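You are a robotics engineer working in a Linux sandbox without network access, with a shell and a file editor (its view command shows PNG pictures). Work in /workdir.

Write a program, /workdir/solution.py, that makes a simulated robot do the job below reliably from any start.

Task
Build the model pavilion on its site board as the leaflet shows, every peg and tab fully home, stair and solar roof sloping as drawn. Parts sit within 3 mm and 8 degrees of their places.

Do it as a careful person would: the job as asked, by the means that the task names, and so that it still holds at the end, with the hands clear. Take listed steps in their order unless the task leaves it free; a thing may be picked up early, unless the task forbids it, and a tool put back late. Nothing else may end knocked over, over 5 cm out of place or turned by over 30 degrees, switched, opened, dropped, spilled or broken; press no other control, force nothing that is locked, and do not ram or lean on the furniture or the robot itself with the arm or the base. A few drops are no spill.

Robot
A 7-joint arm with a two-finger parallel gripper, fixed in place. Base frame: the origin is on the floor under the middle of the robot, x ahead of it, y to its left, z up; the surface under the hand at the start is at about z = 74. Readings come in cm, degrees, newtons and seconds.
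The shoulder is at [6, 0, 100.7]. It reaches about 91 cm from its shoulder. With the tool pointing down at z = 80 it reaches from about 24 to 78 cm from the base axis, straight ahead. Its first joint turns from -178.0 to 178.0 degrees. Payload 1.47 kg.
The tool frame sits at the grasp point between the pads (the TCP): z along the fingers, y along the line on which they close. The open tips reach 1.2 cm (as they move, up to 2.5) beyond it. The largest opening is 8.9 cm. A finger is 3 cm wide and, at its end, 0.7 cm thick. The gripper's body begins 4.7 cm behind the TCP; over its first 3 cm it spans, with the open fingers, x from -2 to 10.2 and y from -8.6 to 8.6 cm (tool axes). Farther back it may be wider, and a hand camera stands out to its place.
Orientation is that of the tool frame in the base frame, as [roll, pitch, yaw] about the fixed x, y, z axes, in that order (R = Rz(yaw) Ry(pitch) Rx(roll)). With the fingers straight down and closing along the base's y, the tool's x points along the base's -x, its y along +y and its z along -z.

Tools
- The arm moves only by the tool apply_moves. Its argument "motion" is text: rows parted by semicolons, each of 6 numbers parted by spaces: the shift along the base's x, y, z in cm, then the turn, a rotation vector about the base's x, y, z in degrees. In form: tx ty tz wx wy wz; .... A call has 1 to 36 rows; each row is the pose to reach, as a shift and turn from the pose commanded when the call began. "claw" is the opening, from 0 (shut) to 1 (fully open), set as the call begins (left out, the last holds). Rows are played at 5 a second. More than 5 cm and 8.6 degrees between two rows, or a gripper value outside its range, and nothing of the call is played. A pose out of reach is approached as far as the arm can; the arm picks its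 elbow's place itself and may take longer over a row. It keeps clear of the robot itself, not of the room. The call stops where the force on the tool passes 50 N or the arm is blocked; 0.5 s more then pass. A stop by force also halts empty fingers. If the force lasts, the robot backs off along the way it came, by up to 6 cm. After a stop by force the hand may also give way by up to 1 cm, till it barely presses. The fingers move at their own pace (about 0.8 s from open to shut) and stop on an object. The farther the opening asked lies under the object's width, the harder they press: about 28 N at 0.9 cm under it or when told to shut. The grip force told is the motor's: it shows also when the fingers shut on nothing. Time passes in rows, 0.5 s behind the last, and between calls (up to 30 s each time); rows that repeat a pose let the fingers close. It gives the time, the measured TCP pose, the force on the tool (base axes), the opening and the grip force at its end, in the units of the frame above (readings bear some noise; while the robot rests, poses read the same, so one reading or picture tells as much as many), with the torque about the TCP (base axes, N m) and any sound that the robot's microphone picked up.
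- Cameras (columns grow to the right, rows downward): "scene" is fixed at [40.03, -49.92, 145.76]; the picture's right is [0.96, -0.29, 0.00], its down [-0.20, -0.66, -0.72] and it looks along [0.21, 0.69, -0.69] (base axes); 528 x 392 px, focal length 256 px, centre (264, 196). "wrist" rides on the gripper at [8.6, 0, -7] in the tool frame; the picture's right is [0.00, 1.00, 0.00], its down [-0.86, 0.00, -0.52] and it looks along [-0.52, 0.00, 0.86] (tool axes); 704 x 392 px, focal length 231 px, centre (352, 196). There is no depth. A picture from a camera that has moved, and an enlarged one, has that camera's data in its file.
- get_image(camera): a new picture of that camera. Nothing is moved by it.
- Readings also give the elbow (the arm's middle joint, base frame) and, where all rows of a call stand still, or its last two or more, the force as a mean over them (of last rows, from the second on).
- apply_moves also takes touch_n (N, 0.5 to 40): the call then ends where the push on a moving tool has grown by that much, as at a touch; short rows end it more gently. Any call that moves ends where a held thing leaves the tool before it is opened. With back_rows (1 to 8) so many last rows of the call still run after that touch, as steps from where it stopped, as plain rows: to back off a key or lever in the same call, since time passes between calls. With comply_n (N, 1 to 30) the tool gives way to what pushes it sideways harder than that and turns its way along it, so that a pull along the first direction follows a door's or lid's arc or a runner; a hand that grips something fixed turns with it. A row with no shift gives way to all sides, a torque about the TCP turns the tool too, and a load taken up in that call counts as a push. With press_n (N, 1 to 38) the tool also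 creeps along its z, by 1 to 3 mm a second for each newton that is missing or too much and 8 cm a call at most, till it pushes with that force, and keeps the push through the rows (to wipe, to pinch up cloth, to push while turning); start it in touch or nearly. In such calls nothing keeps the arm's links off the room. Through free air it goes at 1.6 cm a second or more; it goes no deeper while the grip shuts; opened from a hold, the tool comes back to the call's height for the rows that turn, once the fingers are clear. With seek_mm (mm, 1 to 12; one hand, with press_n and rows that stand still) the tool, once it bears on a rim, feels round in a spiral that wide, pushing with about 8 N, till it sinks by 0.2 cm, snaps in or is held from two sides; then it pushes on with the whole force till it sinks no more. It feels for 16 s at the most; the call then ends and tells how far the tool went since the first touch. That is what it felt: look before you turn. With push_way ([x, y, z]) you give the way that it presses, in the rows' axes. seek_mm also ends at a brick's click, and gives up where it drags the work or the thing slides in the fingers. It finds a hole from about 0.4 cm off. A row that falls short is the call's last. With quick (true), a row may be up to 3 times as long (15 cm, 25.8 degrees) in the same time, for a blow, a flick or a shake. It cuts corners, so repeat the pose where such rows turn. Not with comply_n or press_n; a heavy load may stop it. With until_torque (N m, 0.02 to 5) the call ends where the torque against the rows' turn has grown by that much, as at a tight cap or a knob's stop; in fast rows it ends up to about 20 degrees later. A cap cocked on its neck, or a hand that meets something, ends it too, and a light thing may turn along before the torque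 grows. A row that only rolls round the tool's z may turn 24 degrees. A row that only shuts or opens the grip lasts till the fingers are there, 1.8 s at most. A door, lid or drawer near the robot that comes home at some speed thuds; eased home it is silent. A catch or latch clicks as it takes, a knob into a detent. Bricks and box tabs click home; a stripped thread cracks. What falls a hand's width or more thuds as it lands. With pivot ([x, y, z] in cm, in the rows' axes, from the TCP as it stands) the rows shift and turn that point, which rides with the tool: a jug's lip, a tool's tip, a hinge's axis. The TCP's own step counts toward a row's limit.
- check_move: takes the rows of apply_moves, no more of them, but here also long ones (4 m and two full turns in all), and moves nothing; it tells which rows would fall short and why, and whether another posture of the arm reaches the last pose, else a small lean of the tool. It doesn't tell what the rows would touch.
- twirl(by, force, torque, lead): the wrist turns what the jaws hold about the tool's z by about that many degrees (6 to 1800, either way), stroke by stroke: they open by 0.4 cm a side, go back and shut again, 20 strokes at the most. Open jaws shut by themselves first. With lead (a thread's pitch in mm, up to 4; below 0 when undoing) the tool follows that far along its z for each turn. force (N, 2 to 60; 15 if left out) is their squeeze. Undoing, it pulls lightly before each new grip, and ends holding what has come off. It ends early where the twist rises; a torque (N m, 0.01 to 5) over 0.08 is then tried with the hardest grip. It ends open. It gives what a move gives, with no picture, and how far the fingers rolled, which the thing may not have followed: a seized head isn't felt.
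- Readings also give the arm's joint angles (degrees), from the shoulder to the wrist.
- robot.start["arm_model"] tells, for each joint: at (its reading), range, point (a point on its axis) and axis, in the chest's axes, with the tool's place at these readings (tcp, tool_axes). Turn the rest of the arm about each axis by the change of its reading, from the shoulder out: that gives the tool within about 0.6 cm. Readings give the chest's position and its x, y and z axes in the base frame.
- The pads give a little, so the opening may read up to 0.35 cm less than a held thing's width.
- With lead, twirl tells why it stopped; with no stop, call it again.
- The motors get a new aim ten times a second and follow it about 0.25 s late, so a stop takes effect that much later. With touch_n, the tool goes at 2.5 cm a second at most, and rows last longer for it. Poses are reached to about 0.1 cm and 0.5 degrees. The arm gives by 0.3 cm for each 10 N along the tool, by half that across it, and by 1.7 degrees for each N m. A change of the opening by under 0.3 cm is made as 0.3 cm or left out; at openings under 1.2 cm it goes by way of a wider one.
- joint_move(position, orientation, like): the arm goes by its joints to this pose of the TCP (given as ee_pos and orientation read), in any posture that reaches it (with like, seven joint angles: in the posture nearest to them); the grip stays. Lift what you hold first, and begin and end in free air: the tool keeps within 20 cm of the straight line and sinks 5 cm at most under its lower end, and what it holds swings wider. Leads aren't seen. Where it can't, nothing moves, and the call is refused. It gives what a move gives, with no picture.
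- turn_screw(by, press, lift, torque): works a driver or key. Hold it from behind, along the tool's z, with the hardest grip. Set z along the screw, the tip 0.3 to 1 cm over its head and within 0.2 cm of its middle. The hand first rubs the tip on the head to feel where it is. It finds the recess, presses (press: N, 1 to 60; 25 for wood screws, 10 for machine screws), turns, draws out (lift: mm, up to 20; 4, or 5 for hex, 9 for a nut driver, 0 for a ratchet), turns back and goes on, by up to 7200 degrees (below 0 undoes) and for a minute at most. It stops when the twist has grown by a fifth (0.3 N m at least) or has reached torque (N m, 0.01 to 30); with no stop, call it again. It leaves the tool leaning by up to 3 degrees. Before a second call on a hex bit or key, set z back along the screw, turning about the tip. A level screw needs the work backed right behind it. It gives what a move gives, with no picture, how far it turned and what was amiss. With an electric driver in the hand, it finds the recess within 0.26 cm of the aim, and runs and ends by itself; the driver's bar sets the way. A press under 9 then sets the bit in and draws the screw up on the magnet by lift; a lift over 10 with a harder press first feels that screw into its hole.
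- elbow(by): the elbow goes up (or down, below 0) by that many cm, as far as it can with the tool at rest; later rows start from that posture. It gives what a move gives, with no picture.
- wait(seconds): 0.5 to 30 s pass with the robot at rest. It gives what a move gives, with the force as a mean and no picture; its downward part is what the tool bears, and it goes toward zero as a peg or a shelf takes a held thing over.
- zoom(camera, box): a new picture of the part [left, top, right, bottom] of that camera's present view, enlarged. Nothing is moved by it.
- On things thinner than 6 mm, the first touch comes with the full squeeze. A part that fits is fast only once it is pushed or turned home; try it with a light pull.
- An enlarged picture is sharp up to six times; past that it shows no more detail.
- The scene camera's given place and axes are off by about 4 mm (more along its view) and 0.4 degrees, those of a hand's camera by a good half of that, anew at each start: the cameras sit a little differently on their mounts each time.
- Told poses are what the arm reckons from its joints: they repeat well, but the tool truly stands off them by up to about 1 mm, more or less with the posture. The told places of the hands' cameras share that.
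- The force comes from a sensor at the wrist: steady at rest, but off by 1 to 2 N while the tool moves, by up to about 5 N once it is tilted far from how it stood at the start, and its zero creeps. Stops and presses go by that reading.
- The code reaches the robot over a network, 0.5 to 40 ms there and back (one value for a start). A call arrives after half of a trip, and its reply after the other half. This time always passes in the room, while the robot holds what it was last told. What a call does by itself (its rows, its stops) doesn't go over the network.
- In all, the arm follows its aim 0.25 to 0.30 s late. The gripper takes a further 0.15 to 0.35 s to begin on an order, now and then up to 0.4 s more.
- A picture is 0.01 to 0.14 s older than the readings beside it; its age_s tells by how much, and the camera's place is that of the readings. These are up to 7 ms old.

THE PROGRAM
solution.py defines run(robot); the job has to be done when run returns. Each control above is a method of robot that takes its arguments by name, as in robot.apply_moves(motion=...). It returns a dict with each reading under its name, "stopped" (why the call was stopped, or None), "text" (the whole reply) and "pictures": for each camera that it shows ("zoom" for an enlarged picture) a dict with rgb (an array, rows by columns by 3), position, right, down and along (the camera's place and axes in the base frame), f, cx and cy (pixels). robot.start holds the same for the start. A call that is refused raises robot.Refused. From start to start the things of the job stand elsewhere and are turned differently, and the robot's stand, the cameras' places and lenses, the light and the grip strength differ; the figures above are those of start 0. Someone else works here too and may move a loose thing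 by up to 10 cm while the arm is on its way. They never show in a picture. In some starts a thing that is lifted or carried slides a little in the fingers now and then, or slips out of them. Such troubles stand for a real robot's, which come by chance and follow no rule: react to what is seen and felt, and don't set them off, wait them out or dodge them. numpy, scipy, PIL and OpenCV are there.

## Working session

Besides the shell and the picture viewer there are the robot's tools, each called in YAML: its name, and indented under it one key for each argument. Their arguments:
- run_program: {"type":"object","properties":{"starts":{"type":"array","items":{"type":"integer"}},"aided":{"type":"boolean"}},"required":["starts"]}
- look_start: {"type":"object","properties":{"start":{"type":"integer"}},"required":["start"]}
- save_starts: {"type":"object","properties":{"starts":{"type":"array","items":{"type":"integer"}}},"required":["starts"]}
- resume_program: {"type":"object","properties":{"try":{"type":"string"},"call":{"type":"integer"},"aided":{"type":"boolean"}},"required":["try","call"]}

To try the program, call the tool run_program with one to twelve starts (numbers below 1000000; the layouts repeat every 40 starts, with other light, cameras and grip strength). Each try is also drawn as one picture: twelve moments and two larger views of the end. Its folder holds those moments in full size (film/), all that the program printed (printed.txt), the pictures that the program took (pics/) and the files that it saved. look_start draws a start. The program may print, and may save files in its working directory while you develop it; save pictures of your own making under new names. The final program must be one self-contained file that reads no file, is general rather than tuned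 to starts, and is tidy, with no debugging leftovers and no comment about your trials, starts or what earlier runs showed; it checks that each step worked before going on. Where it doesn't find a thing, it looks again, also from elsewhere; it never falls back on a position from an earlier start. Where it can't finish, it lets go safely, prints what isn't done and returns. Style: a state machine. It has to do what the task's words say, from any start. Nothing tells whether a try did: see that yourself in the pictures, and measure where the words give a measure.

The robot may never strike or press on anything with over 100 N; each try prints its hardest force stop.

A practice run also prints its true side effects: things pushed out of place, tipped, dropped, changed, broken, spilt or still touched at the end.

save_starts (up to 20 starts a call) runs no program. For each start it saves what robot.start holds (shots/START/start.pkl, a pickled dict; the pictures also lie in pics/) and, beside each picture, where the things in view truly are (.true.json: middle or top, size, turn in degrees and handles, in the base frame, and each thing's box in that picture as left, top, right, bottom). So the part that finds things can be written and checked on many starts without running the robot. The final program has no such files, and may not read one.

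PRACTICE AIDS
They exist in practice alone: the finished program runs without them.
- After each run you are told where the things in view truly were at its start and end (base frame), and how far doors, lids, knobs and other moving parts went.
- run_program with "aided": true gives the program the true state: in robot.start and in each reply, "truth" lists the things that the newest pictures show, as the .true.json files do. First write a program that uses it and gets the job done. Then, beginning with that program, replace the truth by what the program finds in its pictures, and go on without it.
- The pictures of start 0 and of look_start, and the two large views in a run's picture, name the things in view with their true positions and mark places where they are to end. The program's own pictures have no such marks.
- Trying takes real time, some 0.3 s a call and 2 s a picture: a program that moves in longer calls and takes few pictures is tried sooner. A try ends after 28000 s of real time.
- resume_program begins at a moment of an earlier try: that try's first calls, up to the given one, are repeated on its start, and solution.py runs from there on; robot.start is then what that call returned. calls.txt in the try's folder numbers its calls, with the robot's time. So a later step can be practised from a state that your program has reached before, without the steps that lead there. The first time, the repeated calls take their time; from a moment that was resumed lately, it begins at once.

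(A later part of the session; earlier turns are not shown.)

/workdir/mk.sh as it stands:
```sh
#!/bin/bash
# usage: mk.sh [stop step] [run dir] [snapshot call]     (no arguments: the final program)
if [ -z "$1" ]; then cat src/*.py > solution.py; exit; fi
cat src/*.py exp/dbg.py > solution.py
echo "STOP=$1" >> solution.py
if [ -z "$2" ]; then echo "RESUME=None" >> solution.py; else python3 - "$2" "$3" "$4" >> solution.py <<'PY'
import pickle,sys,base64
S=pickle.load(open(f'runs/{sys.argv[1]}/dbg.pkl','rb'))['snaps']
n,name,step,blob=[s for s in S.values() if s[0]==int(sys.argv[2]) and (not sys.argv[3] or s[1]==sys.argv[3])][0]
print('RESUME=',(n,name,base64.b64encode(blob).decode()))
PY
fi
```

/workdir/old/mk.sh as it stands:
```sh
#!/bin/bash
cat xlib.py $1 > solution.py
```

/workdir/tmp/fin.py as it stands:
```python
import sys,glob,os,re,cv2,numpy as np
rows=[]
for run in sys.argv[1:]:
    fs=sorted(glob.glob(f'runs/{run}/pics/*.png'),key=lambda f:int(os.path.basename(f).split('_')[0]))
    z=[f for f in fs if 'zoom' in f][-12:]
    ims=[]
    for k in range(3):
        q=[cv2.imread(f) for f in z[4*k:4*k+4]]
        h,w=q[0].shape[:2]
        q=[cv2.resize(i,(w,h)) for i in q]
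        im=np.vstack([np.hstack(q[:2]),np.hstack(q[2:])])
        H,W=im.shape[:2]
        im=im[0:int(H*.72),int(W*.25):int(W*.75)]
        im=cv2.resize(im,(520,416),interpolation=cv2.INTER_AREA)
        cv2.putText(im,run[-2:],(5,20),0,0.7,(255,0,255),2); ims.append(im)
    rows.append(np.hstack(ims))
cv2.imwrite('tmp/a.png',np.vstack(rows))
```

View /workdir/tmp/a.png

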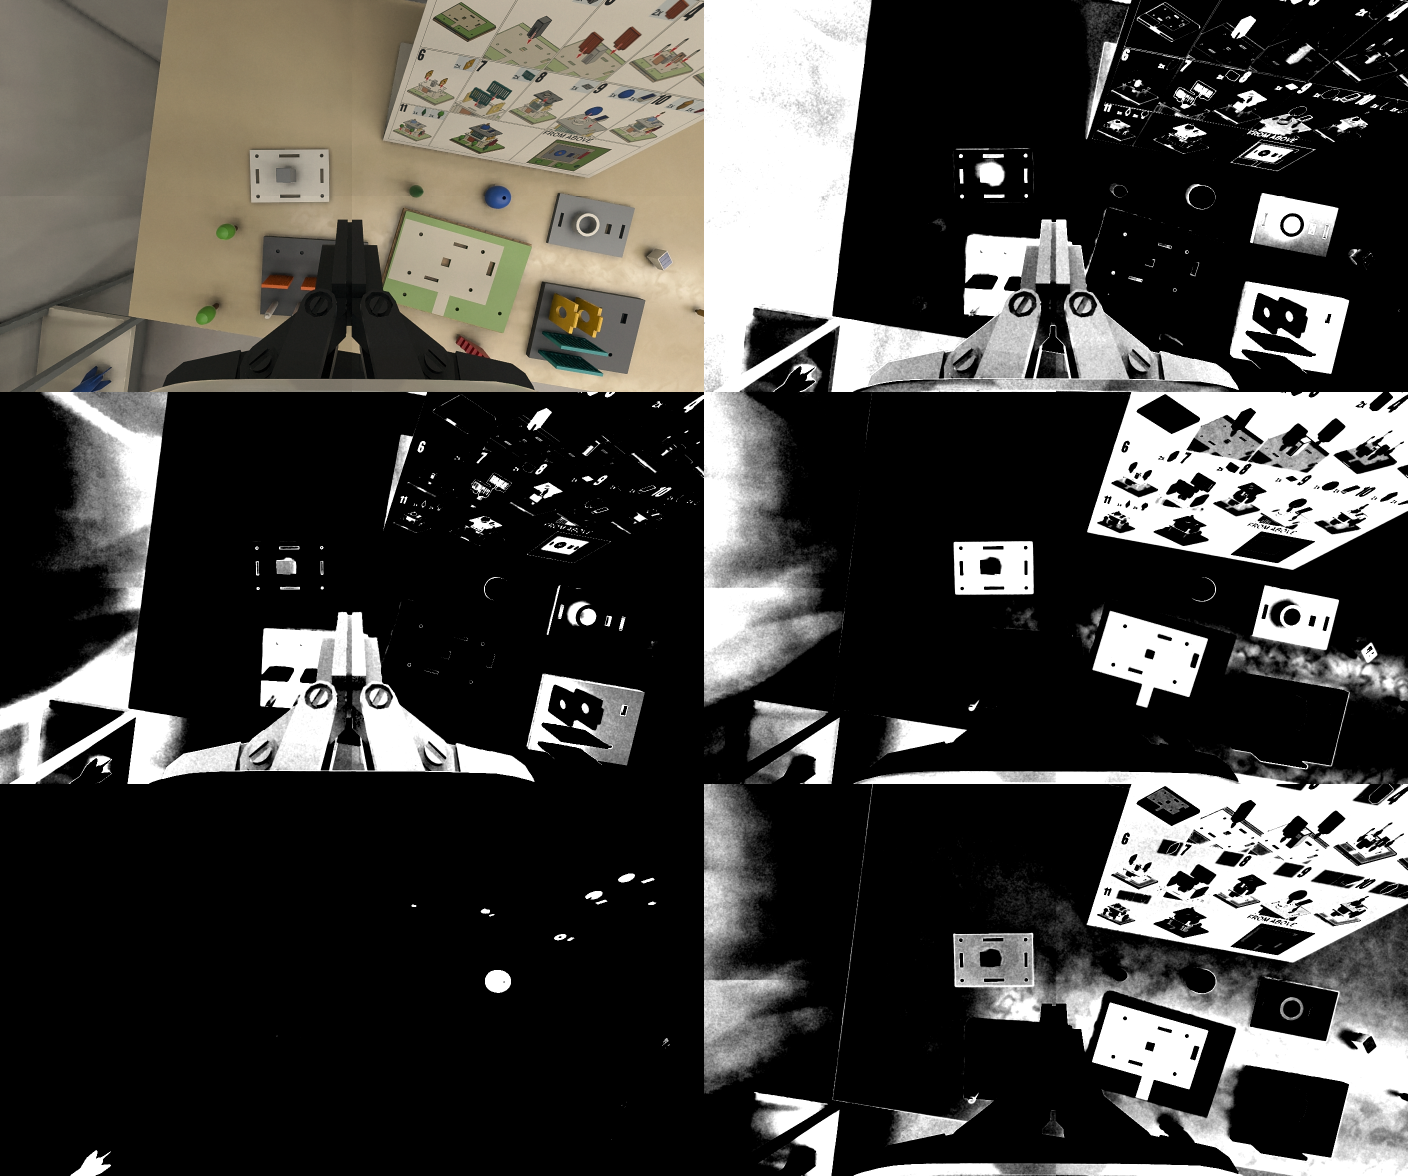

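```bash
cd /workdir; cp -r src old/src_049; ./mk.sh; python3 -c "exec(open('solution.py').read()); print('ok')"; diff old/solution_048.py solution.py; python3 tmp/fin.py 048_start36 048_start38 048_start39; ls runs | sed 's/.*start//' | sort -nu | tail -5
```

```text
ok
625a626
> HAND_RGB = np.array([38.0, 36.0, 32.0])
710c711,714
<     """The gains that undo the cast of the light and the camera: of all large surfaces, the table's wood is the warmest."""
---
>     """The gains that undo the cast of the light and the camera.
> 
>     The black hand gives them roughly. The table's wood, which then is the warmest large surface, gives them closely.
>     """
712,714c716,722
<     warmth = np.where((rgb[:, 0] > 80) & (rgb[:, 0] > 0.97 * rgb[:, 1]), np.log(rgb[:, 0] / rgb[:, 2]), np.inf)
<     large = [w for w in np.arange(0.1, 0.9, 0.01) if np.mean(np.abs(warmth - w) < 0.025) > 0.035]
<     gains = TABLE_RGB / np.median(rgb[np.abs(warmth - large[-1] + 0.03) < 0.06], 0) if large else np.ones(3)
---
>     hand = rgb[~np.concatenate([p.unhidden[::8, ::8].ravel() for p in pictures])]
>     gains = HAND_RGB / hand[hand[:, 1] <= np.median(hand[:, 1])].mean(0)
>     even = rgb * gains / gains.mean()
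>     warmth = np.where((even[:, 0] > 80) & (even[:, 0] > 0.97 * even[:, 1]), np.log(even[:, 0] / even[:, 2]), np.inf)
>     large = [w for w in np.arange(0.2, 0.9, 0.01) if np.mean(np.abs(warmth - w) < 0.025) > 0.035]
>     if large:
>         gains = TABLE_RGB / np.median(rgb[np.abs(warmth - large[-1] + 0.03) < 0.06], 0)
138
162
171
175
217
```

View /workdir/tmp/a.png

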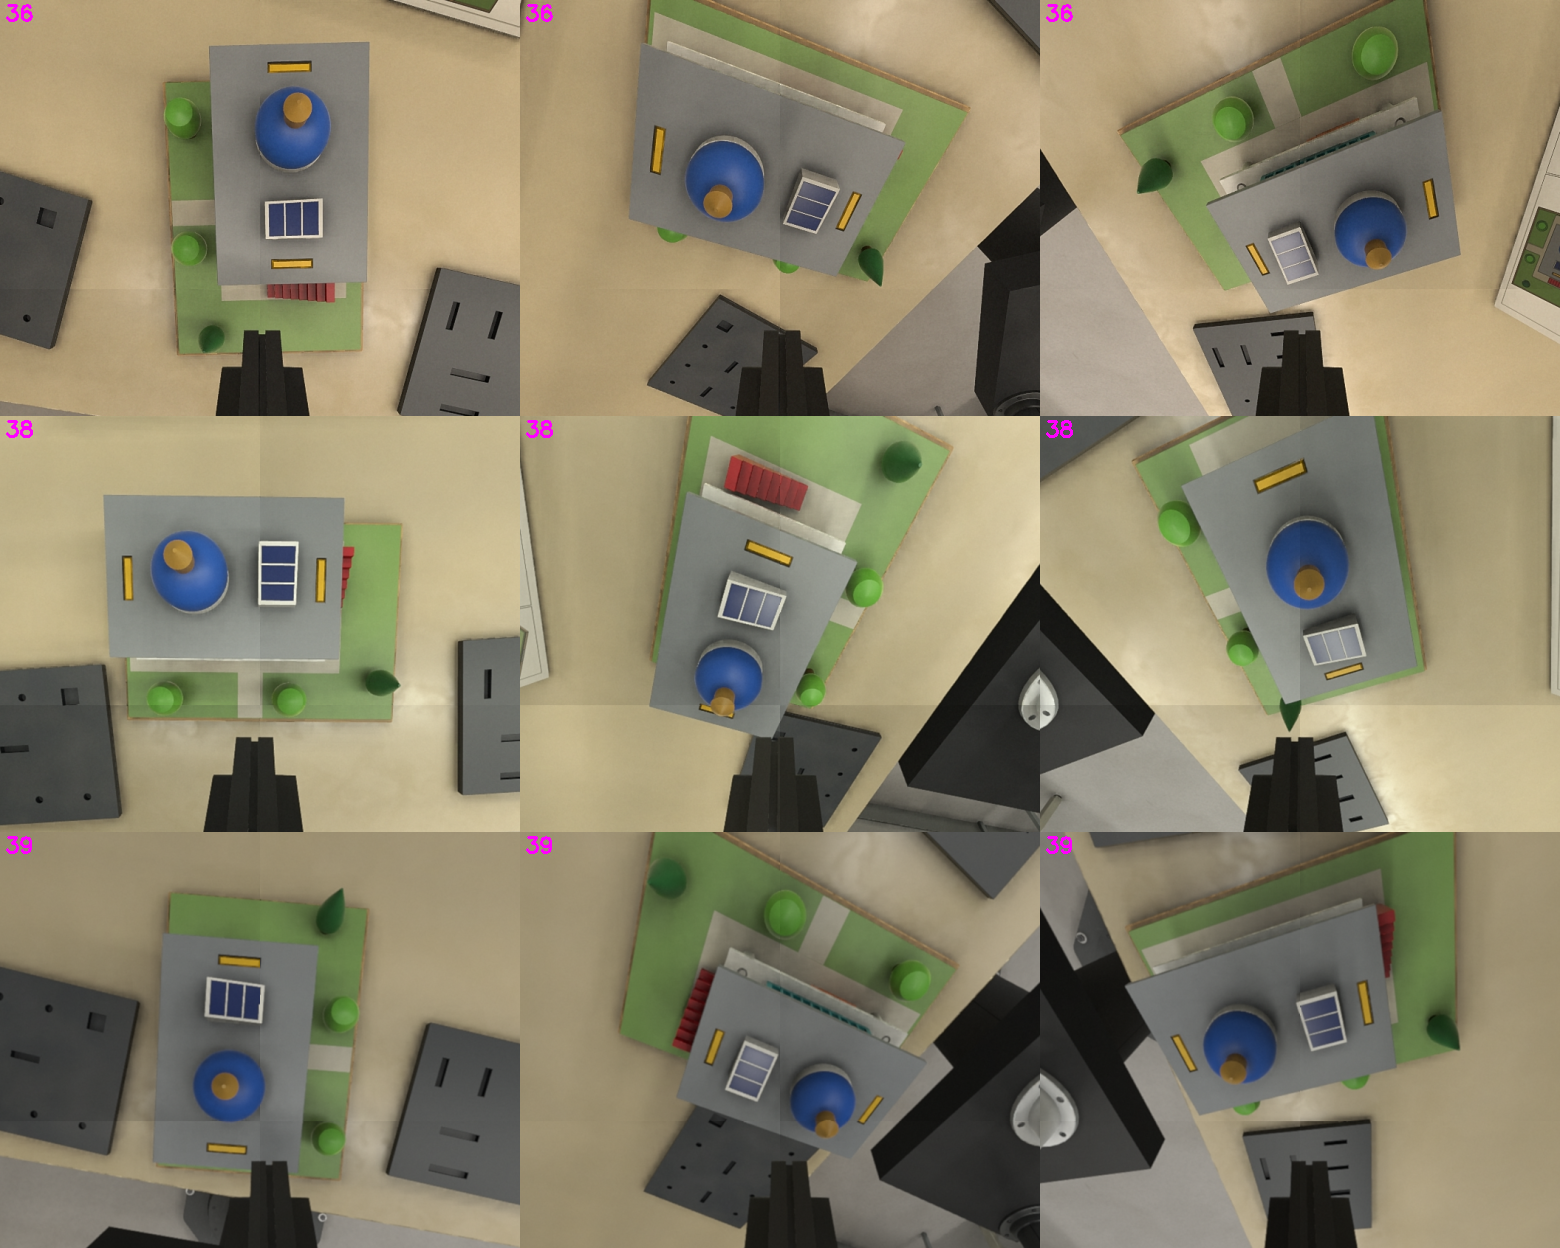

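run_program:
  starts: [37,1037,2029,3033]

```text
start 37: the program ran to its end; ended at 754 s after 504 calls; force stops 0; side effects: none; picture: runs/049_start37/film.png
truly, at the start (base frame, cm): model site board middle [46.0, -14.5, 74.9], turned -96.0 degrees; grey lift core middle [29.7, -7.7, 76.5], turned -38.0 degrees; white column middle [33.5, 20.0, 77.2], turned -84.0 degrees; white column middle [34.0, 15.0, 77.2], turned -84.0 degrees; white column middle [34.6, 10.1, 77.2], turned -84.0 degrees; white column middle [35.1, 5.1, 77.2], turned -84.0 degrees; orange wall middle [39.1, 19.6, 76.9], turned -84.0 degrees; yellow end wall middle [42.3, -35.8, 77.2], turned -90.0 degrees; teal window screen middle [36.6, -39.3, 76.9], turned -90.0 degrees; round tree middle [47.2, 30.5, 76.8], turned -27.0 degrees; orange wall middle [39.8, 12.4, 76.9], turned -84.0 degrees; yellow end wall middle [42.3, -40.3, 77.2], turned -90.0 degrees; teal window screen middle [32.6, -39.3, 76.9], turned -90.0 degrees; round tree middle [30.7, 32.0, 76.8], turned 12.0 degrees; pointed tree middle [60.6, -3.5, 77.5], turned -40.0 degrees; red stair middle [31.1, -20.8, 76.8], turned 159.0 degrees
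truly, at the end (base frame, cm): model site board middle [46.1, -14.5, 74.9], turned -96.0 degrees; yellow end wall middle [48.6, -5.9, 83.0], turned -96.0 degrees; round tree middle [40.0, -5.3, 78.0], turned -64.0 degrees; orange wall middle [44.1, -10.0, 77.7], turned -96.0 degrees; yellow end wall middle [47.2, -18.6, 83.0], turned -96.0 degrees; teal window screen middle [43.9, -11.8, 82.7], turned -96.0 degrees; round tree middle [38.8, -16.2, 78.0], turned 155.0 degrees; pointed tree middle [39.4, -24.8, 78.7], turned -100.0 degrees; solar roof middle [47.6, -15.7, 86.4], turned -96.0 degrees; gold lantern middle [48.0, -10.2, 90.1], turned -28.0 degrees; white upper floor middle [47.9, -12.2, 82.7], turned -96.0 degrees; grey roof middle [47.9, -12.2, 86.1], turned -96.0 degrees; blue dome middle [48.0, -10.2, 87.8], turned -129.0 degrees; leaflet middle [78.9, -16.8, 87.3], turned -90.0 degrees; model parts holder middle [39.8, 13.1, 74.5], turned -84.0 degrees; model parts holder middle [38.8, -43.8, 74.5], turned -90.0 degrees

start 1037: the program ran to its end; ended at 864 s after 594 calls; force stops 0; side effects: none; picture: runs/049_start1037/film.png
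truly, at the start (base frame, cm): model site board middle [46.0, -14.5, 74.9], turned -96.0 degrees; grey lift core middle [29.7, -7.7, 76.5], turned -38.0 degrees; white column middle [33.5, 20.0, 77.2], turned -84.0 degrees; white column middle [34.0, 15.0, 77.2], turned -84.0 degrees; white column middle [34.6, 10.1, 77.2], turned -84.0 degrees; white column middle [35.1, 5.1, 77.2], turned -84.0 degrees; orange wall middle [39.1, 19.6, 76.9], turned -84.0 degrees; yellow end wall middle [42.3, -35.8, 77.2], turned -90.0 degrees; teal window screen middle [36.6, -39.3, 76.9], turned -90.0 degrees; round tree middle [47.2, 30.5, 76.8], turned -27.0 degrees; orange wall middle [39.8, 12.4, 76.9], turned -84.0 degrees; yellow end wall middle [42.3, -40.3, 77.2], turned -90.0 degrees; teal window screen middle [32.6, -39.3, 76.9], turned -90.0 degrees; round tree middle [30.7, 32.0, 76.8], turned 12.0 degrees; pointed tree middle [60.6, -3.5, 77.5], turned -40.0 degrees; red stair middle [31.1, -20.8, 76.8], turned 159.0 degrees
truly, at the end (base frame, cm): model site board middle [46.0, -14.5, 74.9], turned -96.0 degrees; yellow end wall middle [48.6, -5.9, 83.0], turned -96.0 degrees; round tree middle [40.0, -5.3, 78.0], turned -164.0 degrees; yellow end wall middle [47.2, -18.6, 83.0], turned -96.0 degrees; teal window screen middle [43.9, -11.8, 82.7], turned -96.0 degrees; round tree middle [38.8, -16.2, 78.0], turned 154.0 degrees; pointed tree middle [39.4, -24.8, 78.7], turned -102.0 degrees; solar roof middle [47.5, -15.7, 86.4], turned -96.0 degrees; gold lantern middle [48.1, -10.2, 90.1], turned -30.0 degrees; white upper floor middle [47.9, -12.2, 82.7], turned -96.0 degrees; grey roof middle [47.9, -12.2, 86.1], turned -96.0 degrees; blue dome middle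 [48.0, -10.2, 87.8], turned -131.0 degrees; leaflet middle [78.9, -16.8, 87.3], turned -90.0 degrees; model parts holder middle [39.7, 13.2, 74.5], turned -84.0 degrees; model parts holder middle [38.8, -43.8, 74.5], turned -90.0 degrees

start 2029: the program ran to its end; ended at 796 s after 531 calls; force stops 0; side effects: none; picture: runs/049_start2029/film.png
truly, at the start (base frame, cm): model site board middle [36.0, 36.3, 74.9], turned -52.0 degrees; grey lift core middle [23.8, 24.1, 76.5], turned -103.0 degrees; white column middle [-2.7, 54.1, 77.2], turned -44.0 degrees; orange wall middle [1.9, 57.3, 76.9], turned -44.0 degrees; yellow end wall middle [47.4, 16.1, 77.2], turned -40.0 degrees; teal window screen middle [46.4, 9.5, 76.9], turned -40.0 degrees; round tree middle [9.4, 39.5, 76.8], turned 22.0 degrees; orange wall middle [7.0, 52.3, 76.9], turned -44.0 degrees; yellow end wall middle [50.8, 13.2, 77.2], turned -40.0 degrees; teal window screen middle [43.8, 6.4, 76.9], turned -40.0 degrees; round tree middle [29.4, 55.6, 76.8], turned 60.0 degrees; pointed tree middle [43.2, 49.7, 77.5], turned -106.0 degrees; red stair middle [29.0, 20.4, 76.8], turned 69.0 degrees; solar roof middle [77.1, 10.7, 75.1], turned -109.0 degrees; gold lantern middle [38.7, 14.8, 75.2], turned -48.0 degrees; white upper floor middle [23.6, 70.0, 76.5], turned 133.0 degrees
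truly, at the end (base frame, cm): model site board middle [36.0, 36.2, 74.9], turned -52.0 degrees; yellow end wall middle [31.8, 44.3, 83.0], turned 128.0 degrees; round tree middle [32.0, 30.0, 78.0], turned 122.0 degrees; yellow end wall middle [39.6, 34.2, 83.0], turned 128.0 degrees; round tree middle [25.2, 38.6, 78.0], turned -160.0 degrees; pointed tree middle [38.4, 24.2, 78.7], turned 174.0 degrees; solar roof middle [37.9, 36.5, 86.4], turned -52.0 degrees; gold lantern middle [34.6, 40.8, 90.1], turned 4.0 degrees; white upper floor middle [35.7, 39.2, 82.7], turned 128.0 degrees; grey roof middle [35.7, 39.2, 86.1], turned -52.0 degrees; blue dome middle [34.5, 40.8, 87.8], turned -5.0 degrees; leaflet middle [61.5, 60.6, 87.3], turned -41.0 degrees; model parts holder middle [6.6, 52.7, 74.5], turned -44.0 degrees; model parts holder middle [51.2, 8.2, 74.5], turned -40.0 degrees

start 3033: the program ran to its end; ended at 801 s after 568 calls; force stops 0; side effects: none; picture: runs/049_start3033/film.png
truly, at the start (base frame, cm): model site board middle [31.0, 40.0, 74.9], turned -45.0 degrees; grey lift core middle [-0.8, 45.8, 76.5], turned -81.0 degrees; white column middle [-2.5, 55.5, 77.2], turned -45.0 degrees; white column middle [1.1, 52.0, 77.2], turned -45.0 degrees; white column middle [4.6, 48.4, 77.2], turned -45.0 degrees; white column middle [8.1, 44.9, 77.2], turned -45.0 degrees; orange wall middle [2.1, 58.7, 76.9], turned -45.0 degrees; yellow end wall middle [43.8, 21.9, 77.2], turned -45.0 degrees; teal window screen middle [42.3, 15.4, 76.9], turned -45.0 degrees; round tree middle [1.6, 71.9, 76.8], turned 59.0 degrees; orange wall middle [7.2, 53.6, 76.9], turned -45.0 degrees; yellow end wall middle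 [47.0, 18.7, 77.2], turned -45.0 degrees; teal window screen middle [39.5, 12.6, 76.9], turned -45.0 degrees; round tree middle [14.7, 32.8, 76.8], turned 96.0 degrees; pointed tree middle [45.9, 46.3, 77.5], turned -140.0 degrees; red stair middle [54.4, 22.5, 76.8], turned 34.0 degrees
truly, at the end (base frame, cm): model site board middle [31.0, 40.0, 74.9], turned -45.0 degrees; yellow end wall middle [25.8, 47.5, 83.0], turned 135.0 degrees; round tree middle [27.8, 33.3, 78.0], turned -17.0 degrees; yellow end wall middle [34.8, 38.4, 83.0], turned 135.0 degrees; round tree middle [20.0, 41.1, 78.0], turned -134.0 degrees; pointed tree middle [34.8, 28.3, 78.7], turned 162.0 degrees; red stair middle [37.4, 37.3, 78.0], turned -45.0 degrees; solar roof middle [32.8, 40.4, 86.4], turned -46.0 degrees; gold lantern middle [28.9, 44.3, 90.1], turned -113.0 degrees; white upper floor middle [30.3, 42.9, 82.7], turned -45.0 degrees; grey roof middle [30.3, 42.9, 86.1], turned -46.0 degrees; blue dome middle [28.9, 44.3, 87.8], turned -8.0 degrees; model parts holder middle [6.7, 54.1, 74.5], turned -45.0 degrees; leaflet middle [59.0, 60.8, 87.3], turned -42.0 degrees; model parts holder middle [47.0, 13.8, 74.5], turned -45.0 degrees
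```

run_program:
  starts: [4005,5012,6018,7023]

```text
start 4005: the program ran to its end; ended at 851 s after 556 calls; force stops 0; side effects: none; picture: runs/050_start4005/film.png
truly, at the start (base frame, cm): model site board middle [52.9, 36.1, 74.9], turned -48.0 degrees; grey lift core middle [31.2, 36.0, 76.5], turned -103.0 degrees; white column middle [12.8, 52.6, 77.2], turned -43.0 degrees; white column middle [16.5, 49.2, 77.2], turned -43.0 degrees; white column middle [20.2, 45.8, 77.2], turned -43.0 degrees; white column middle [23.8, 42.4, 77.2], turned -43.0 degrees; orange wall middle [17.3, 56.0, 76.9], turned -43.0 degrees; yellow end wall middle [61.5, 18.4, 77.2], turned -45.0 degrees; teal window screen middle [60.0, 11.9, 76.9], turned -45.0 degrees; round tree middle [17.1, 62.5, 76.8], turned 32.0 degrees; orange wall middle [22.6, 51.1, 76.9], turned -43.0 degrees; yellow end wall middle [64.7, 15.2, 77.2], turned -45.0 degrees; teal window screen middle [57.1, 9.0, 76.9], turned -45.0 degrees; round tree middle [55.8, 55.0, 76.8], turned -49.0 degrees; pointed tree middle [41.2, 52.2, 77.5], turned 79.0 degrees; red stair middle [60.0, -0.9, 76.8], turned -156.0 degrees
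truly, at the end (base frame, cm): model site board middle [52.9, 36.2, 74.9], turned -48.0 degrees; yellow end wall middle [48.1, 43.9, 83.0], turned 132.0 degrees; round tree middle [49.3, 29.7, 78.0], turned 43.0 degrees; yellow end wall middle [56.7, 34.3, 83.0], turned -48.0 degrees; round tree middle [42.0, 37.9, 78.0], turned -54.0 degrees; pointed tree middle [56.2, 24.3, 78.7], turned 5.0 degrees; solar roof middle [54.7, 36.5, 86.4], turned -48.0 degrees; gold lantern middle [51.1, 40.5, 90.1], turned -68.0 degrees; white upper floor middle [52.4, 39.1, 82.7], turned 132.0 degrees; grey roof middle [52.4, 39.1, 86.1], turned -48.0 degrees; blue dome middle [51.1, 40.5, 87.8], turned 95.0 degrees; leaflet middle [79.3, 57.5, 87.3], turned -48.0 degrees; model parts holder middle [64.7, 10.2, 74.5], turned -45.0 degrees; model parts holder middle [22.1, 51.5, 74.5], turned -43.0 degrees

start 5012: the program ran to its end; ended at 751 s after 512 calls; force stops 0; side effects: none; picture: runs/050_start5012/film.png
truly, at the start (base frame, cm): model site board middle [47.8, -3.5, 74.9], turned -83.0 degrees; grey lift core middle [52.9, 16.8, 76.5], turned -112.0 degrees; white column middle [33.2, 25.5, 77.2], turned -90.0 degrees; white column middle [33.2, 20.5, 77.2], turned -90.0 degrees; white column middle [33.2, 15.5, 77.2], turned -90.0 degrees; orange wall middle [38.7, 29.5, 76.9], turned -90.0 degrees; yellow end wall middle [39.1, -25.2, 77.2], turned -93.0 degrees; teal window screen middle [33.2, -28.4, 76.9], turned -93.0 degrees; round tree middle [30.5, 5.6, 76.8], turned 69.0 degrees; orange wall middle [38.7, 22.3, 76.9], turned -90.0 degrees; yellow end wall middle [38.9, -29.7, 77.2], turned -93.0 degrees; teal window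 screen middle [29.2, -28.2, 76.9], turned -93.0 degrees; round tree middle [54.8, 32.3, 76.8], turned 166.0 degrees; pointed tree middle [32.2, -10.5, 77.5], turned 168.0 degrees; red stair middle [48.2, -54.6, 76.8], turned 19.0 degrees; solar roof middle [62.6, -19.2, 75.1], turned -42.0 degrees
truly, at the end (base frame, cm): model site board middle [47.8, -3.6, 74.9], turned -83.0 degrees; yellow end wall middle [48.3, 5.5, 83.0], turned -83.0 degrees; round tree middle [41.1, -6.9, 78.0], turned -91.0 degrees; yellow end wall middle [49.9, -7.3, 83.0], turned -83.0 degrees; round tree middle [39.8, 4.0, 78.0], turned 132.0 degrees; pointed tree middle [43.7, -15.1, 78.7], turned 143.0 degrees; solar roof middle [49.6, -4.4, 86.4], turned -83.0 degrees; gold lantern middle [48.8, 1.1, 90.1], turned 59.0 degrees; white upper floor middle [49.0, -0.9, 82.7], turned -83.0 degrees; grey roof middle [49.1, -0.9, 86.1], turned -83.0 degrees; blue dome middle [48.8, 1.1, 87.8], turned -100.0 degrees; leaflet middle [78.5, -5.4, 87.3], turned -93.0 degrees; model parts holder middle [38.7, 23.0, 74.5], turned -90.0 degrees; model parts holder middle [35.2, -33.0, 74.5], turned -93.0 degrees

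start 6018: the program ran to its end; ended at 827 s after 527 calls; force stops 0; side effects: none; picture: runs/050_start6018/film.png
truly, at the start (base frame, cm): model site board middle [29.7, 35.9, 74.9], turned 119.0 degrees; grey lift core middle [33.8, 60.9, 76.5], turned -110.0 degrees; white column middle [-0.9, 55.9, 77.2], turned -48.0 degrees; white column middle [2.4, 52.2, 77.2], turned -48.0 degrees; white column middle [5.8, 48.5, 77.2], turned -48.0 degrees; white column middle [9.1, 44.8, 77.2], turned -48.0 degrees; orange wall middle [3.8, 58.9, 76.9], turned -48.0 degrees; yellow end wall middle [45.4, 21.3, 77.2], turned -45.0 degrees; teal window screen middle [43.8, 14.9, 76.9], turned -45.0 degrees; round tree middle [-5.3, 50.0, 76.8], turned -112.0 degrees; orange wall middle [8.6, 53.5, 76.9], turned -48.0 degrees; yellow end wall middle [48.6, 18.1, 77.2], turned -45.0 degrees; teal window screen middle [41.0, 12.0, 76.9], turned -45.0 degrees; round tree middle [-8.6, 65.4, 76.8], turned -101.0 degrees; pointed tree middle [10.0, 75.8, 77.5], turned 121.0 degrees; red stair middle [75.6, 19.9, 76.8], turned 29.0 degrees
truly, at the end (base frame, cm): model site board middle [29.7, 35.9, 74.9], turned 119.0 degrees; yellow end wall middle [32.7, 27.5, 83.0], turned 119.0 degrees; round tree middle [39.9, 31.8, 78.0], turned 173.0 degrees; orange wall middle [33.9, 33.4, 77.7], turned -61.0 degrees; yellow end wall middle [26.5, 38.7, 83.0], turned 119.0 degrees; teal window screen middle [33.1, 35.0, 82.7], turned 119.0 degrees; round tree middle [34.6, 41.5, 78.0], turned -176.0 degrees; pointed tree middle [29.2, 48.2, 78.7], turned 14.0 degrees; red stair middle [24.2, 40.3, 78.0], turned 119.0 degrees; solar roof middle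 [27.9, 36.1, 86.4], turned 119.0 degrees; gold lantern middle [30.6, 31.4, 90.1], turned -72.0 degrees; white upper floor middle [29.6, 33.1, 82.7], turned -61.0 degrees; grey roof middle [29.6, 33.1, 86.1], turned 119.0 degrees; blue dome middle [30.6, 31.3, 87.8], turned 133.0 degrees; model parts holder middle [8.2, 54.0, 74.5], turned -48.0 degrees; model parts holder middle [48.5, 13.2, 74.5], turned -45.0 degrees

start 7023: the program ran to its end; ended at 821 s after 542 calls; force stops 0; side effects: none; picture: runs/050_start7023/film.png
truly, at the start (base frame, cm): model site board middle [43.2, -10.5, 74.9], turned -93.0 degrees; grey lift core middle [59.2, -3.0, 76.5], turned -151.0 degrees; white column middle [30.0, 25.7, 77.2], turned -85.0 degrees; white column middle [30.4, 20.7, 77.2], turned -85.0 degrees; white column middle [30.8, 15.7, 77.2], turned -85.0 degrees; white column middle [31.2, 10.7, 77.2], turned -85.0 degrees; orange wall middle [35.5, 25.1, 76.9], turned -85.0 degrees; yellow end wall middle [41.1, -31.3, 77.2], turned -99.0 degrees; teal window screen middle [34.9, -33.9, 76.9], turned -99.0 degrees; round tree middle [33.3, 36.5, 76.8], turned -8.0 degrees; orange wall middle [36.1, 17.9, 76.9], turned -85.0 degrees; yellow end wall middle [40.4, -35.8, 77.2], turned -99.0 degrees; teal window screen middle [31.0, -33.2, 76.9], turned -99.0 degrees; round tree middle [41.2, 30.7, 76.8], turned -5.0 degrees; pointed tree middle [53.9, 26.7, 77.5], turned -3.0 degrees; red stair middle [68.9, -44.0, 76.8], turned 29.0 degrees
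truly, at the end (base frame, cm): model site board middle [43.3, -10.5, 74.9], turned -93.0 degrees; yellow end wall middle [45.3, -1.7, 83.0], turned 87.0 degrees; round tree middle [36.1, -12.6, 78.0], turned 136.0 degrees; yellow end wall middle [44.6, -14.5, 83.0], turned -93.0 degrees; teal window screen middle [41.0, -7.9, 82.7], turned -93.0 degrees; round tree middle [36.7, -1.6, 78.0], turned 82.0 degrees; pointed tree middle [37.2, -21.2, 78.7], turned -95.0 degrees; red stair middle [45.6, -17.1, 78.0], turned -93.0 degrees; solar roof middle [44.8, -11.7, 86.4], turned -93.0 degrees; gold lantern middle [45.2, -6.1, 90.1], turned -64.0 degrees; white upper floor middle [44.9, -8.1, 82.7], turned 87.0 degrees; grey roof middle [45.0, -8.1, 86.1], turned -93.0 degrees; blue dome middle [45.2, -6.2, 87.8], turned 166.0 degrees; model parts holder middle [36.0, 18.6, 74.5], turned -85.0 degrees; model parts holder middle [36.4, -38.7, 74.5], turned -99.0 degrees; leaflet middle [80.9, -4.2, 87.3], turned -98.0 degrees
```

run_program:
  starts: [8001,9009,10015,11026]

```text
start 8001: the program ran to its end; ended at 771 s after 521 calls; force stops 0; side effects: none; picture: runs/051_start8001/film.png
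truly, at the start (base frame, cm): model site board middle [38.5, 2.3, 74.9], turned -3.0 degrees; grey lift core middle [57.6, -8.0, 76.5], turned -46.0 degrees; white column middle [27.5, 36.0, 77.2], turned -90.0 degrees; white column middle [27.5, 31.0, 77.2], turned -90.0 degrees; white column middle [27.5, 26.0, 77.2], turned -90.0 degrees; white column middle [27.5, 21.0, 77.2], turned -90.0 degrees; orange wall middle [33.0, 35.0, 76.9], turned -90.0 degrees; yellow end wall middle [33.3, -21.5, 77.2], turned -91.0 degrees; teal window screen middle [27.5, -25.0, 76.9], turned -91.0 degrees; round tree middle [32.8, 51.6, 76.8], turned -72.0 degrees; orange wall middle [33.0, 27.8, 76.9], turned -90.0 degrees; yellow end wall middle [33.2, -26.0, 77.2], turned -91.0 degrees; teal window screen middle [23.5, -24.9, 76.9], turned -91.0 degrees; round tree middle [33.3, 44.9, 76.8], turned -82.0 degrees; pointed tree middle [48.7, 20.4, 77.5], turned -106.0 degrees; red stair middle [45.7, -38.8, 76.8], turned -160.0 degrees
truly, at the end (base frame, cm): model site board middle [38.5, 2.3, 74.9], turned -3.0 degrees; orange wall middle [38.0, 7.8, 77.7], turned -2.0 degrees; yellow end wall middle [29.7, 4.3, 83.0], turned -3.0 degrees; teal window screen middle [36.3, 7.9, 82.7], turned -3.0 degrees; round tree middle [29.7, -4.3, 78.0], turned 149.0 degrees; yellow end wall middle [42.5, 3.6, 83.0], turned -3.0 degrees; round tree middle [40.6, -4.8, 78.0], turned 125.0 degrees; pointed tree middle [49.2, -3.8, 78.7], turned -138.0 degrees; red stair middle [45.1, 4.6, 78.0], turned -3.0 degrees; solar roof middle [39.7, 3.8, 86.4], turned -3.0 degrees; gold lantern middle [34.3, 4.0, 90.1], turned -66.0 degrees; white upper floor middle [36.1, 3.9, 82.7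], turned -3.0 degrees; grey roof middle [36.2, 4.0, 86.1], turned -3.0 degrees; blue dome middle [34.2, 4.0, 87.8], turned -169.0 degrees; model parts holder middle [33.0, 28.6, 74.5], turned -90.0 degrees; leaflet middle [76.9, -1.8, 87.3], turned -91.0 degrees

start 9009: the program ran to its end; ended at 800 s after 544 calls; force stops 0; side effects: none; picture: runs/051_start9009/film.png
truly, at the start (base frame, cm): model site board middle [45.2, -4.4, 74.9], turned 91.0 degrees; grey lift core middle [25.3, 8.9, 76.5], turned 29.0 degrees; white column middle [28.6, 30.5, 77.2], turned -89.0 degrees; white column middle [28.7, 25.5, 77.2], turned -89.0 degrees; white column middle [28.8, 20.5, 77.2], turned -89.0 degrees; white column middle [28.9, 15.5, 77.2], turned -89.0 degrees; orange wall middle [34.2, 29.6, 76.9], turned -89.0 degrees; yellow end wall middle [35.7, -22.6, 77.2], turned -90.0 degrees; teal window screen middle [30.0, -26.2, 76.9], turned -90.0 degrees; round tree middle [41.2, 34.8, 76.8], turned -12.0 degrees; orange wall middle [34.3, 22.4, 76.9], turned -89.0 degrees; yellow end wall middle [35.7, -27.1, 77.2], turned -90.0 degrees; teal window screen middle [26.0, -26.2, 76.9], turned -90.0 degrees; round tree middle [35.1, 40.3, 76.8], turned 46.0 degrees; pointed tree middle [30.4, 5.6, 77.5], turned 146.0 degrees; red stair middle [27.4, -11.9, 76.8], turned -115.0 degrees
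truly, at the end (base frame, cm): model site board middle [45.2, -4.4, 74.9], turned 91.0 degrees; orange wall middle [39.7, -5.2, 77.7], turned -89.0 degrees; yellow end wall middle [44.0, -13.3, 83.0], turned -89.0 degrees; teal window screen middle [39.8, -7.0, 82.7], turned -89.0 degrees; round tree middle [52.4, -12.7, 78.0], turned -59.0 degrees; yellow end wall middle [43.7, -0.5, 83.0], turned -89.0 degrees; round tree middle [52.1, -1.7, 78.0], turned -7.0 degrees; pointed tree middle [50.5, 6.7, 78.7], turned 138.0 degrees; red stair middle [42.4, 2.0, 78.0], turned 92.0 degrees; solar roof middle [43.8, -3.5, 86.4], turned 91.0 degrees; gold lantern middle [43.9, -8.9, 90.1], turned 9.0 degrees; white upper floor middle [43.8, -6.9, 82.7], turned -89.0 degrees; grey roof middle [43.9, -6.9, 86.1], turned 91.0 degrees; blue dome middle [44.0, -8.9, 87.8], turned -62.0 degrees; leaflet middle [71.0, -14.4, 87.3], turned -90.0 degrees; model parts holder middle [34.3, 23.1, 74.5], turned -89.0 degrees

start 10015: the program ran to its end; ended at 739 s after 500 calls; force stops 0; side effects: none; picture: runs/051_start10015/film.png
truly, at the start (base frame, cm): model site board middle [44.0, 38.6, 74.9], turned 46.0 degrees; grey lift core middle [37.4, 57.5, 76.5], turned -171.0 degrees; white column middle [11.7, 48.4, 77.2], turned -45.0 degrees; white column middle [15.2, 44.9, 77.2], turned -45.0 degrees; white column middle [18.7, 41.4, 77.2], turned -45.0 degrees; white column middle [22.3, 37.8, 77.2], turned -45.0 degrees; orange wall middle [16.3, 51.6, 76.9], turned -45.0 degrees; yellow end wall middle [57.6, 14.9, 77.2], turned -44.0 degrees; teal window screen middle [56.1, 8.4, 76.9], turned -44.0 degrees; round tree middle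 [30.0, 50.6, 76.8], turned -63.0 degrees; orange wall middle [21.4, 46.5, 76.9], turned -45.0 degrees; yellow end wall middle [60.8, 11.8, 77.2], turned -44.0 degrees; teal window screen middle [53.4, 5.5, 76.9], turned -44.0 degrees; round tree middle [9.9, 59.9, 76.8], turned 154.0 degrees; pointed tree middle [36.5, 64.6, 77.5], turned -141.0 degrees; red stair middle [74.2, -6.6, 76.8], turned 147.0 degrees
truly, at the end (base frame, cm): model site board middle [44.0, 38.6, 74.9], turned 46.0 degrees; orange wall middle [39.6, 42.0, 77.7], turned 46.0 degrees; yellow end wall middle [36.8, 33.3, 83.0], turned 46.0 degrees; teal window screen middle [38.3, 40.7, 82.7], turned 46.0 degrees; round tree middle [43.1, 27.7, 78.0], turned -167.0 degrees; yellow end wall middle [45.7, 42.6, 83.0], turned 46.0 degrees; round tree middle [50.8, 35.6, 78.0], turned 28.0 degrees; pointed tree middle [55.5, 42.8, 78.7], turned -64.0 degrees; red stair middle [46.5, 45.2, 78.0], turned 46.0 degrees; solar roof middle [43.7, 40.5, 86.4], turned 46.0 degrees; gold lantern middle [39.9, 36.5, 90.1], turned 140.0 degrees; white upper floor middle [41.2, 37.9, 82.7], turned 46.0 degrees; grey roof middle [41.3, 38.0, 86.1], turned 46.0 degrees; blue dome middle [39.8, 36.5, 87.8], turned 33.0 degrees; model parts holder middle [20.9, 47.0, 74.5], turned -45.0 degrees; leaflet middle [72.8, 53.2, 87.3], turned -47.0 degrees

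start 11026: the program ran to its end; ended at 998 s after 649 calls; force stops 0; side effects: none; picture: runs/051_start11026/film.png
truly, at the start (base frame, cm): model site board middle [51.2, -11.7, 74.9], turned -97.0 degrees; grey lift core middle [44.3, 31.3, 75.3], turned -89.0 degrees; white column middle [34.0, 24.0, 77.2], turned -87.0 degrees; white column middle [34.2, 19.0, 77.2], turned -87.0 degrees; white column middle [34.4, 14.0, 77.2], turned -87.0 degrees; white column middle [34.7, 9.1, 77.2], turned -87.0 degrees; orange wall middle [39.5, 23.3, 76.9], turned -87.0 degrees; yellow end wall middle [41.1, -34.8, 77.2], turned -91.0 degrees; teal window screen middle [35.3, -38.2, 76.9], turned -91.0 degrees; round tree middle [33.1, 38.2, 76.8], turned -9.0 degrees; orange wall middle [39.9, 16.1, 76.9], turned -87.0 degrees; yellow end wall middle [41.0, -39.3, 77.2], turned -91.0 degrees; teal window screen middle [31.3, -38.2, 76.9], turned -91.0 degrees; round tree middle [32.6, 2.3, 76.8], turned -27.0 degrees; pointed tree middle [36.2, -13.4, 77.5], turned 94.0 degrees; red stair middle [33.7, -19.5, 76.8], turned -155.0 degrees
truly, at the end (base frame, cm): model site board middle [51.3, -11.7, 74.9], turned -97.0 degrees; yellow end wall middle [53.9, -3.1, 83.0], turned 83.0 degrees; round tree middle [44.0, -13.4, 78.0], turned 92.0 degrees; yellow end wall middle [52.4, -15.8, 83.0], turned -97.0 degrees; round tree middle [45.3, -2.4, 78.0], turned 111.0 degrees; pointed tree middle [44.5, -22.0, 78.7], turned 61.0 degrees; red stair middle [53.2, -18.4, 78.0], turned -96.0 degrees; solar roof middle [52.8, -12.9, 86.4], turned -97.0 degrees; gold lantern middle [53.4, -7.5, 90.1], turned 0.0 degrees; white upper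 floor middle [53.1, -9.4, 82.7], turned 83.0 degrees; grey roof middle [53.2, -9.5, 86.1], turned -97.0 degrees; blue dome middle [53.4, -7.5, 87.8], turned 111.0 degrees; leaflet middle [79.6, -20.5, 87.3], turned -100.0 degrees; model parts holder middle [39.8, 16.8, 74.5], turned -87.0 degrees
```

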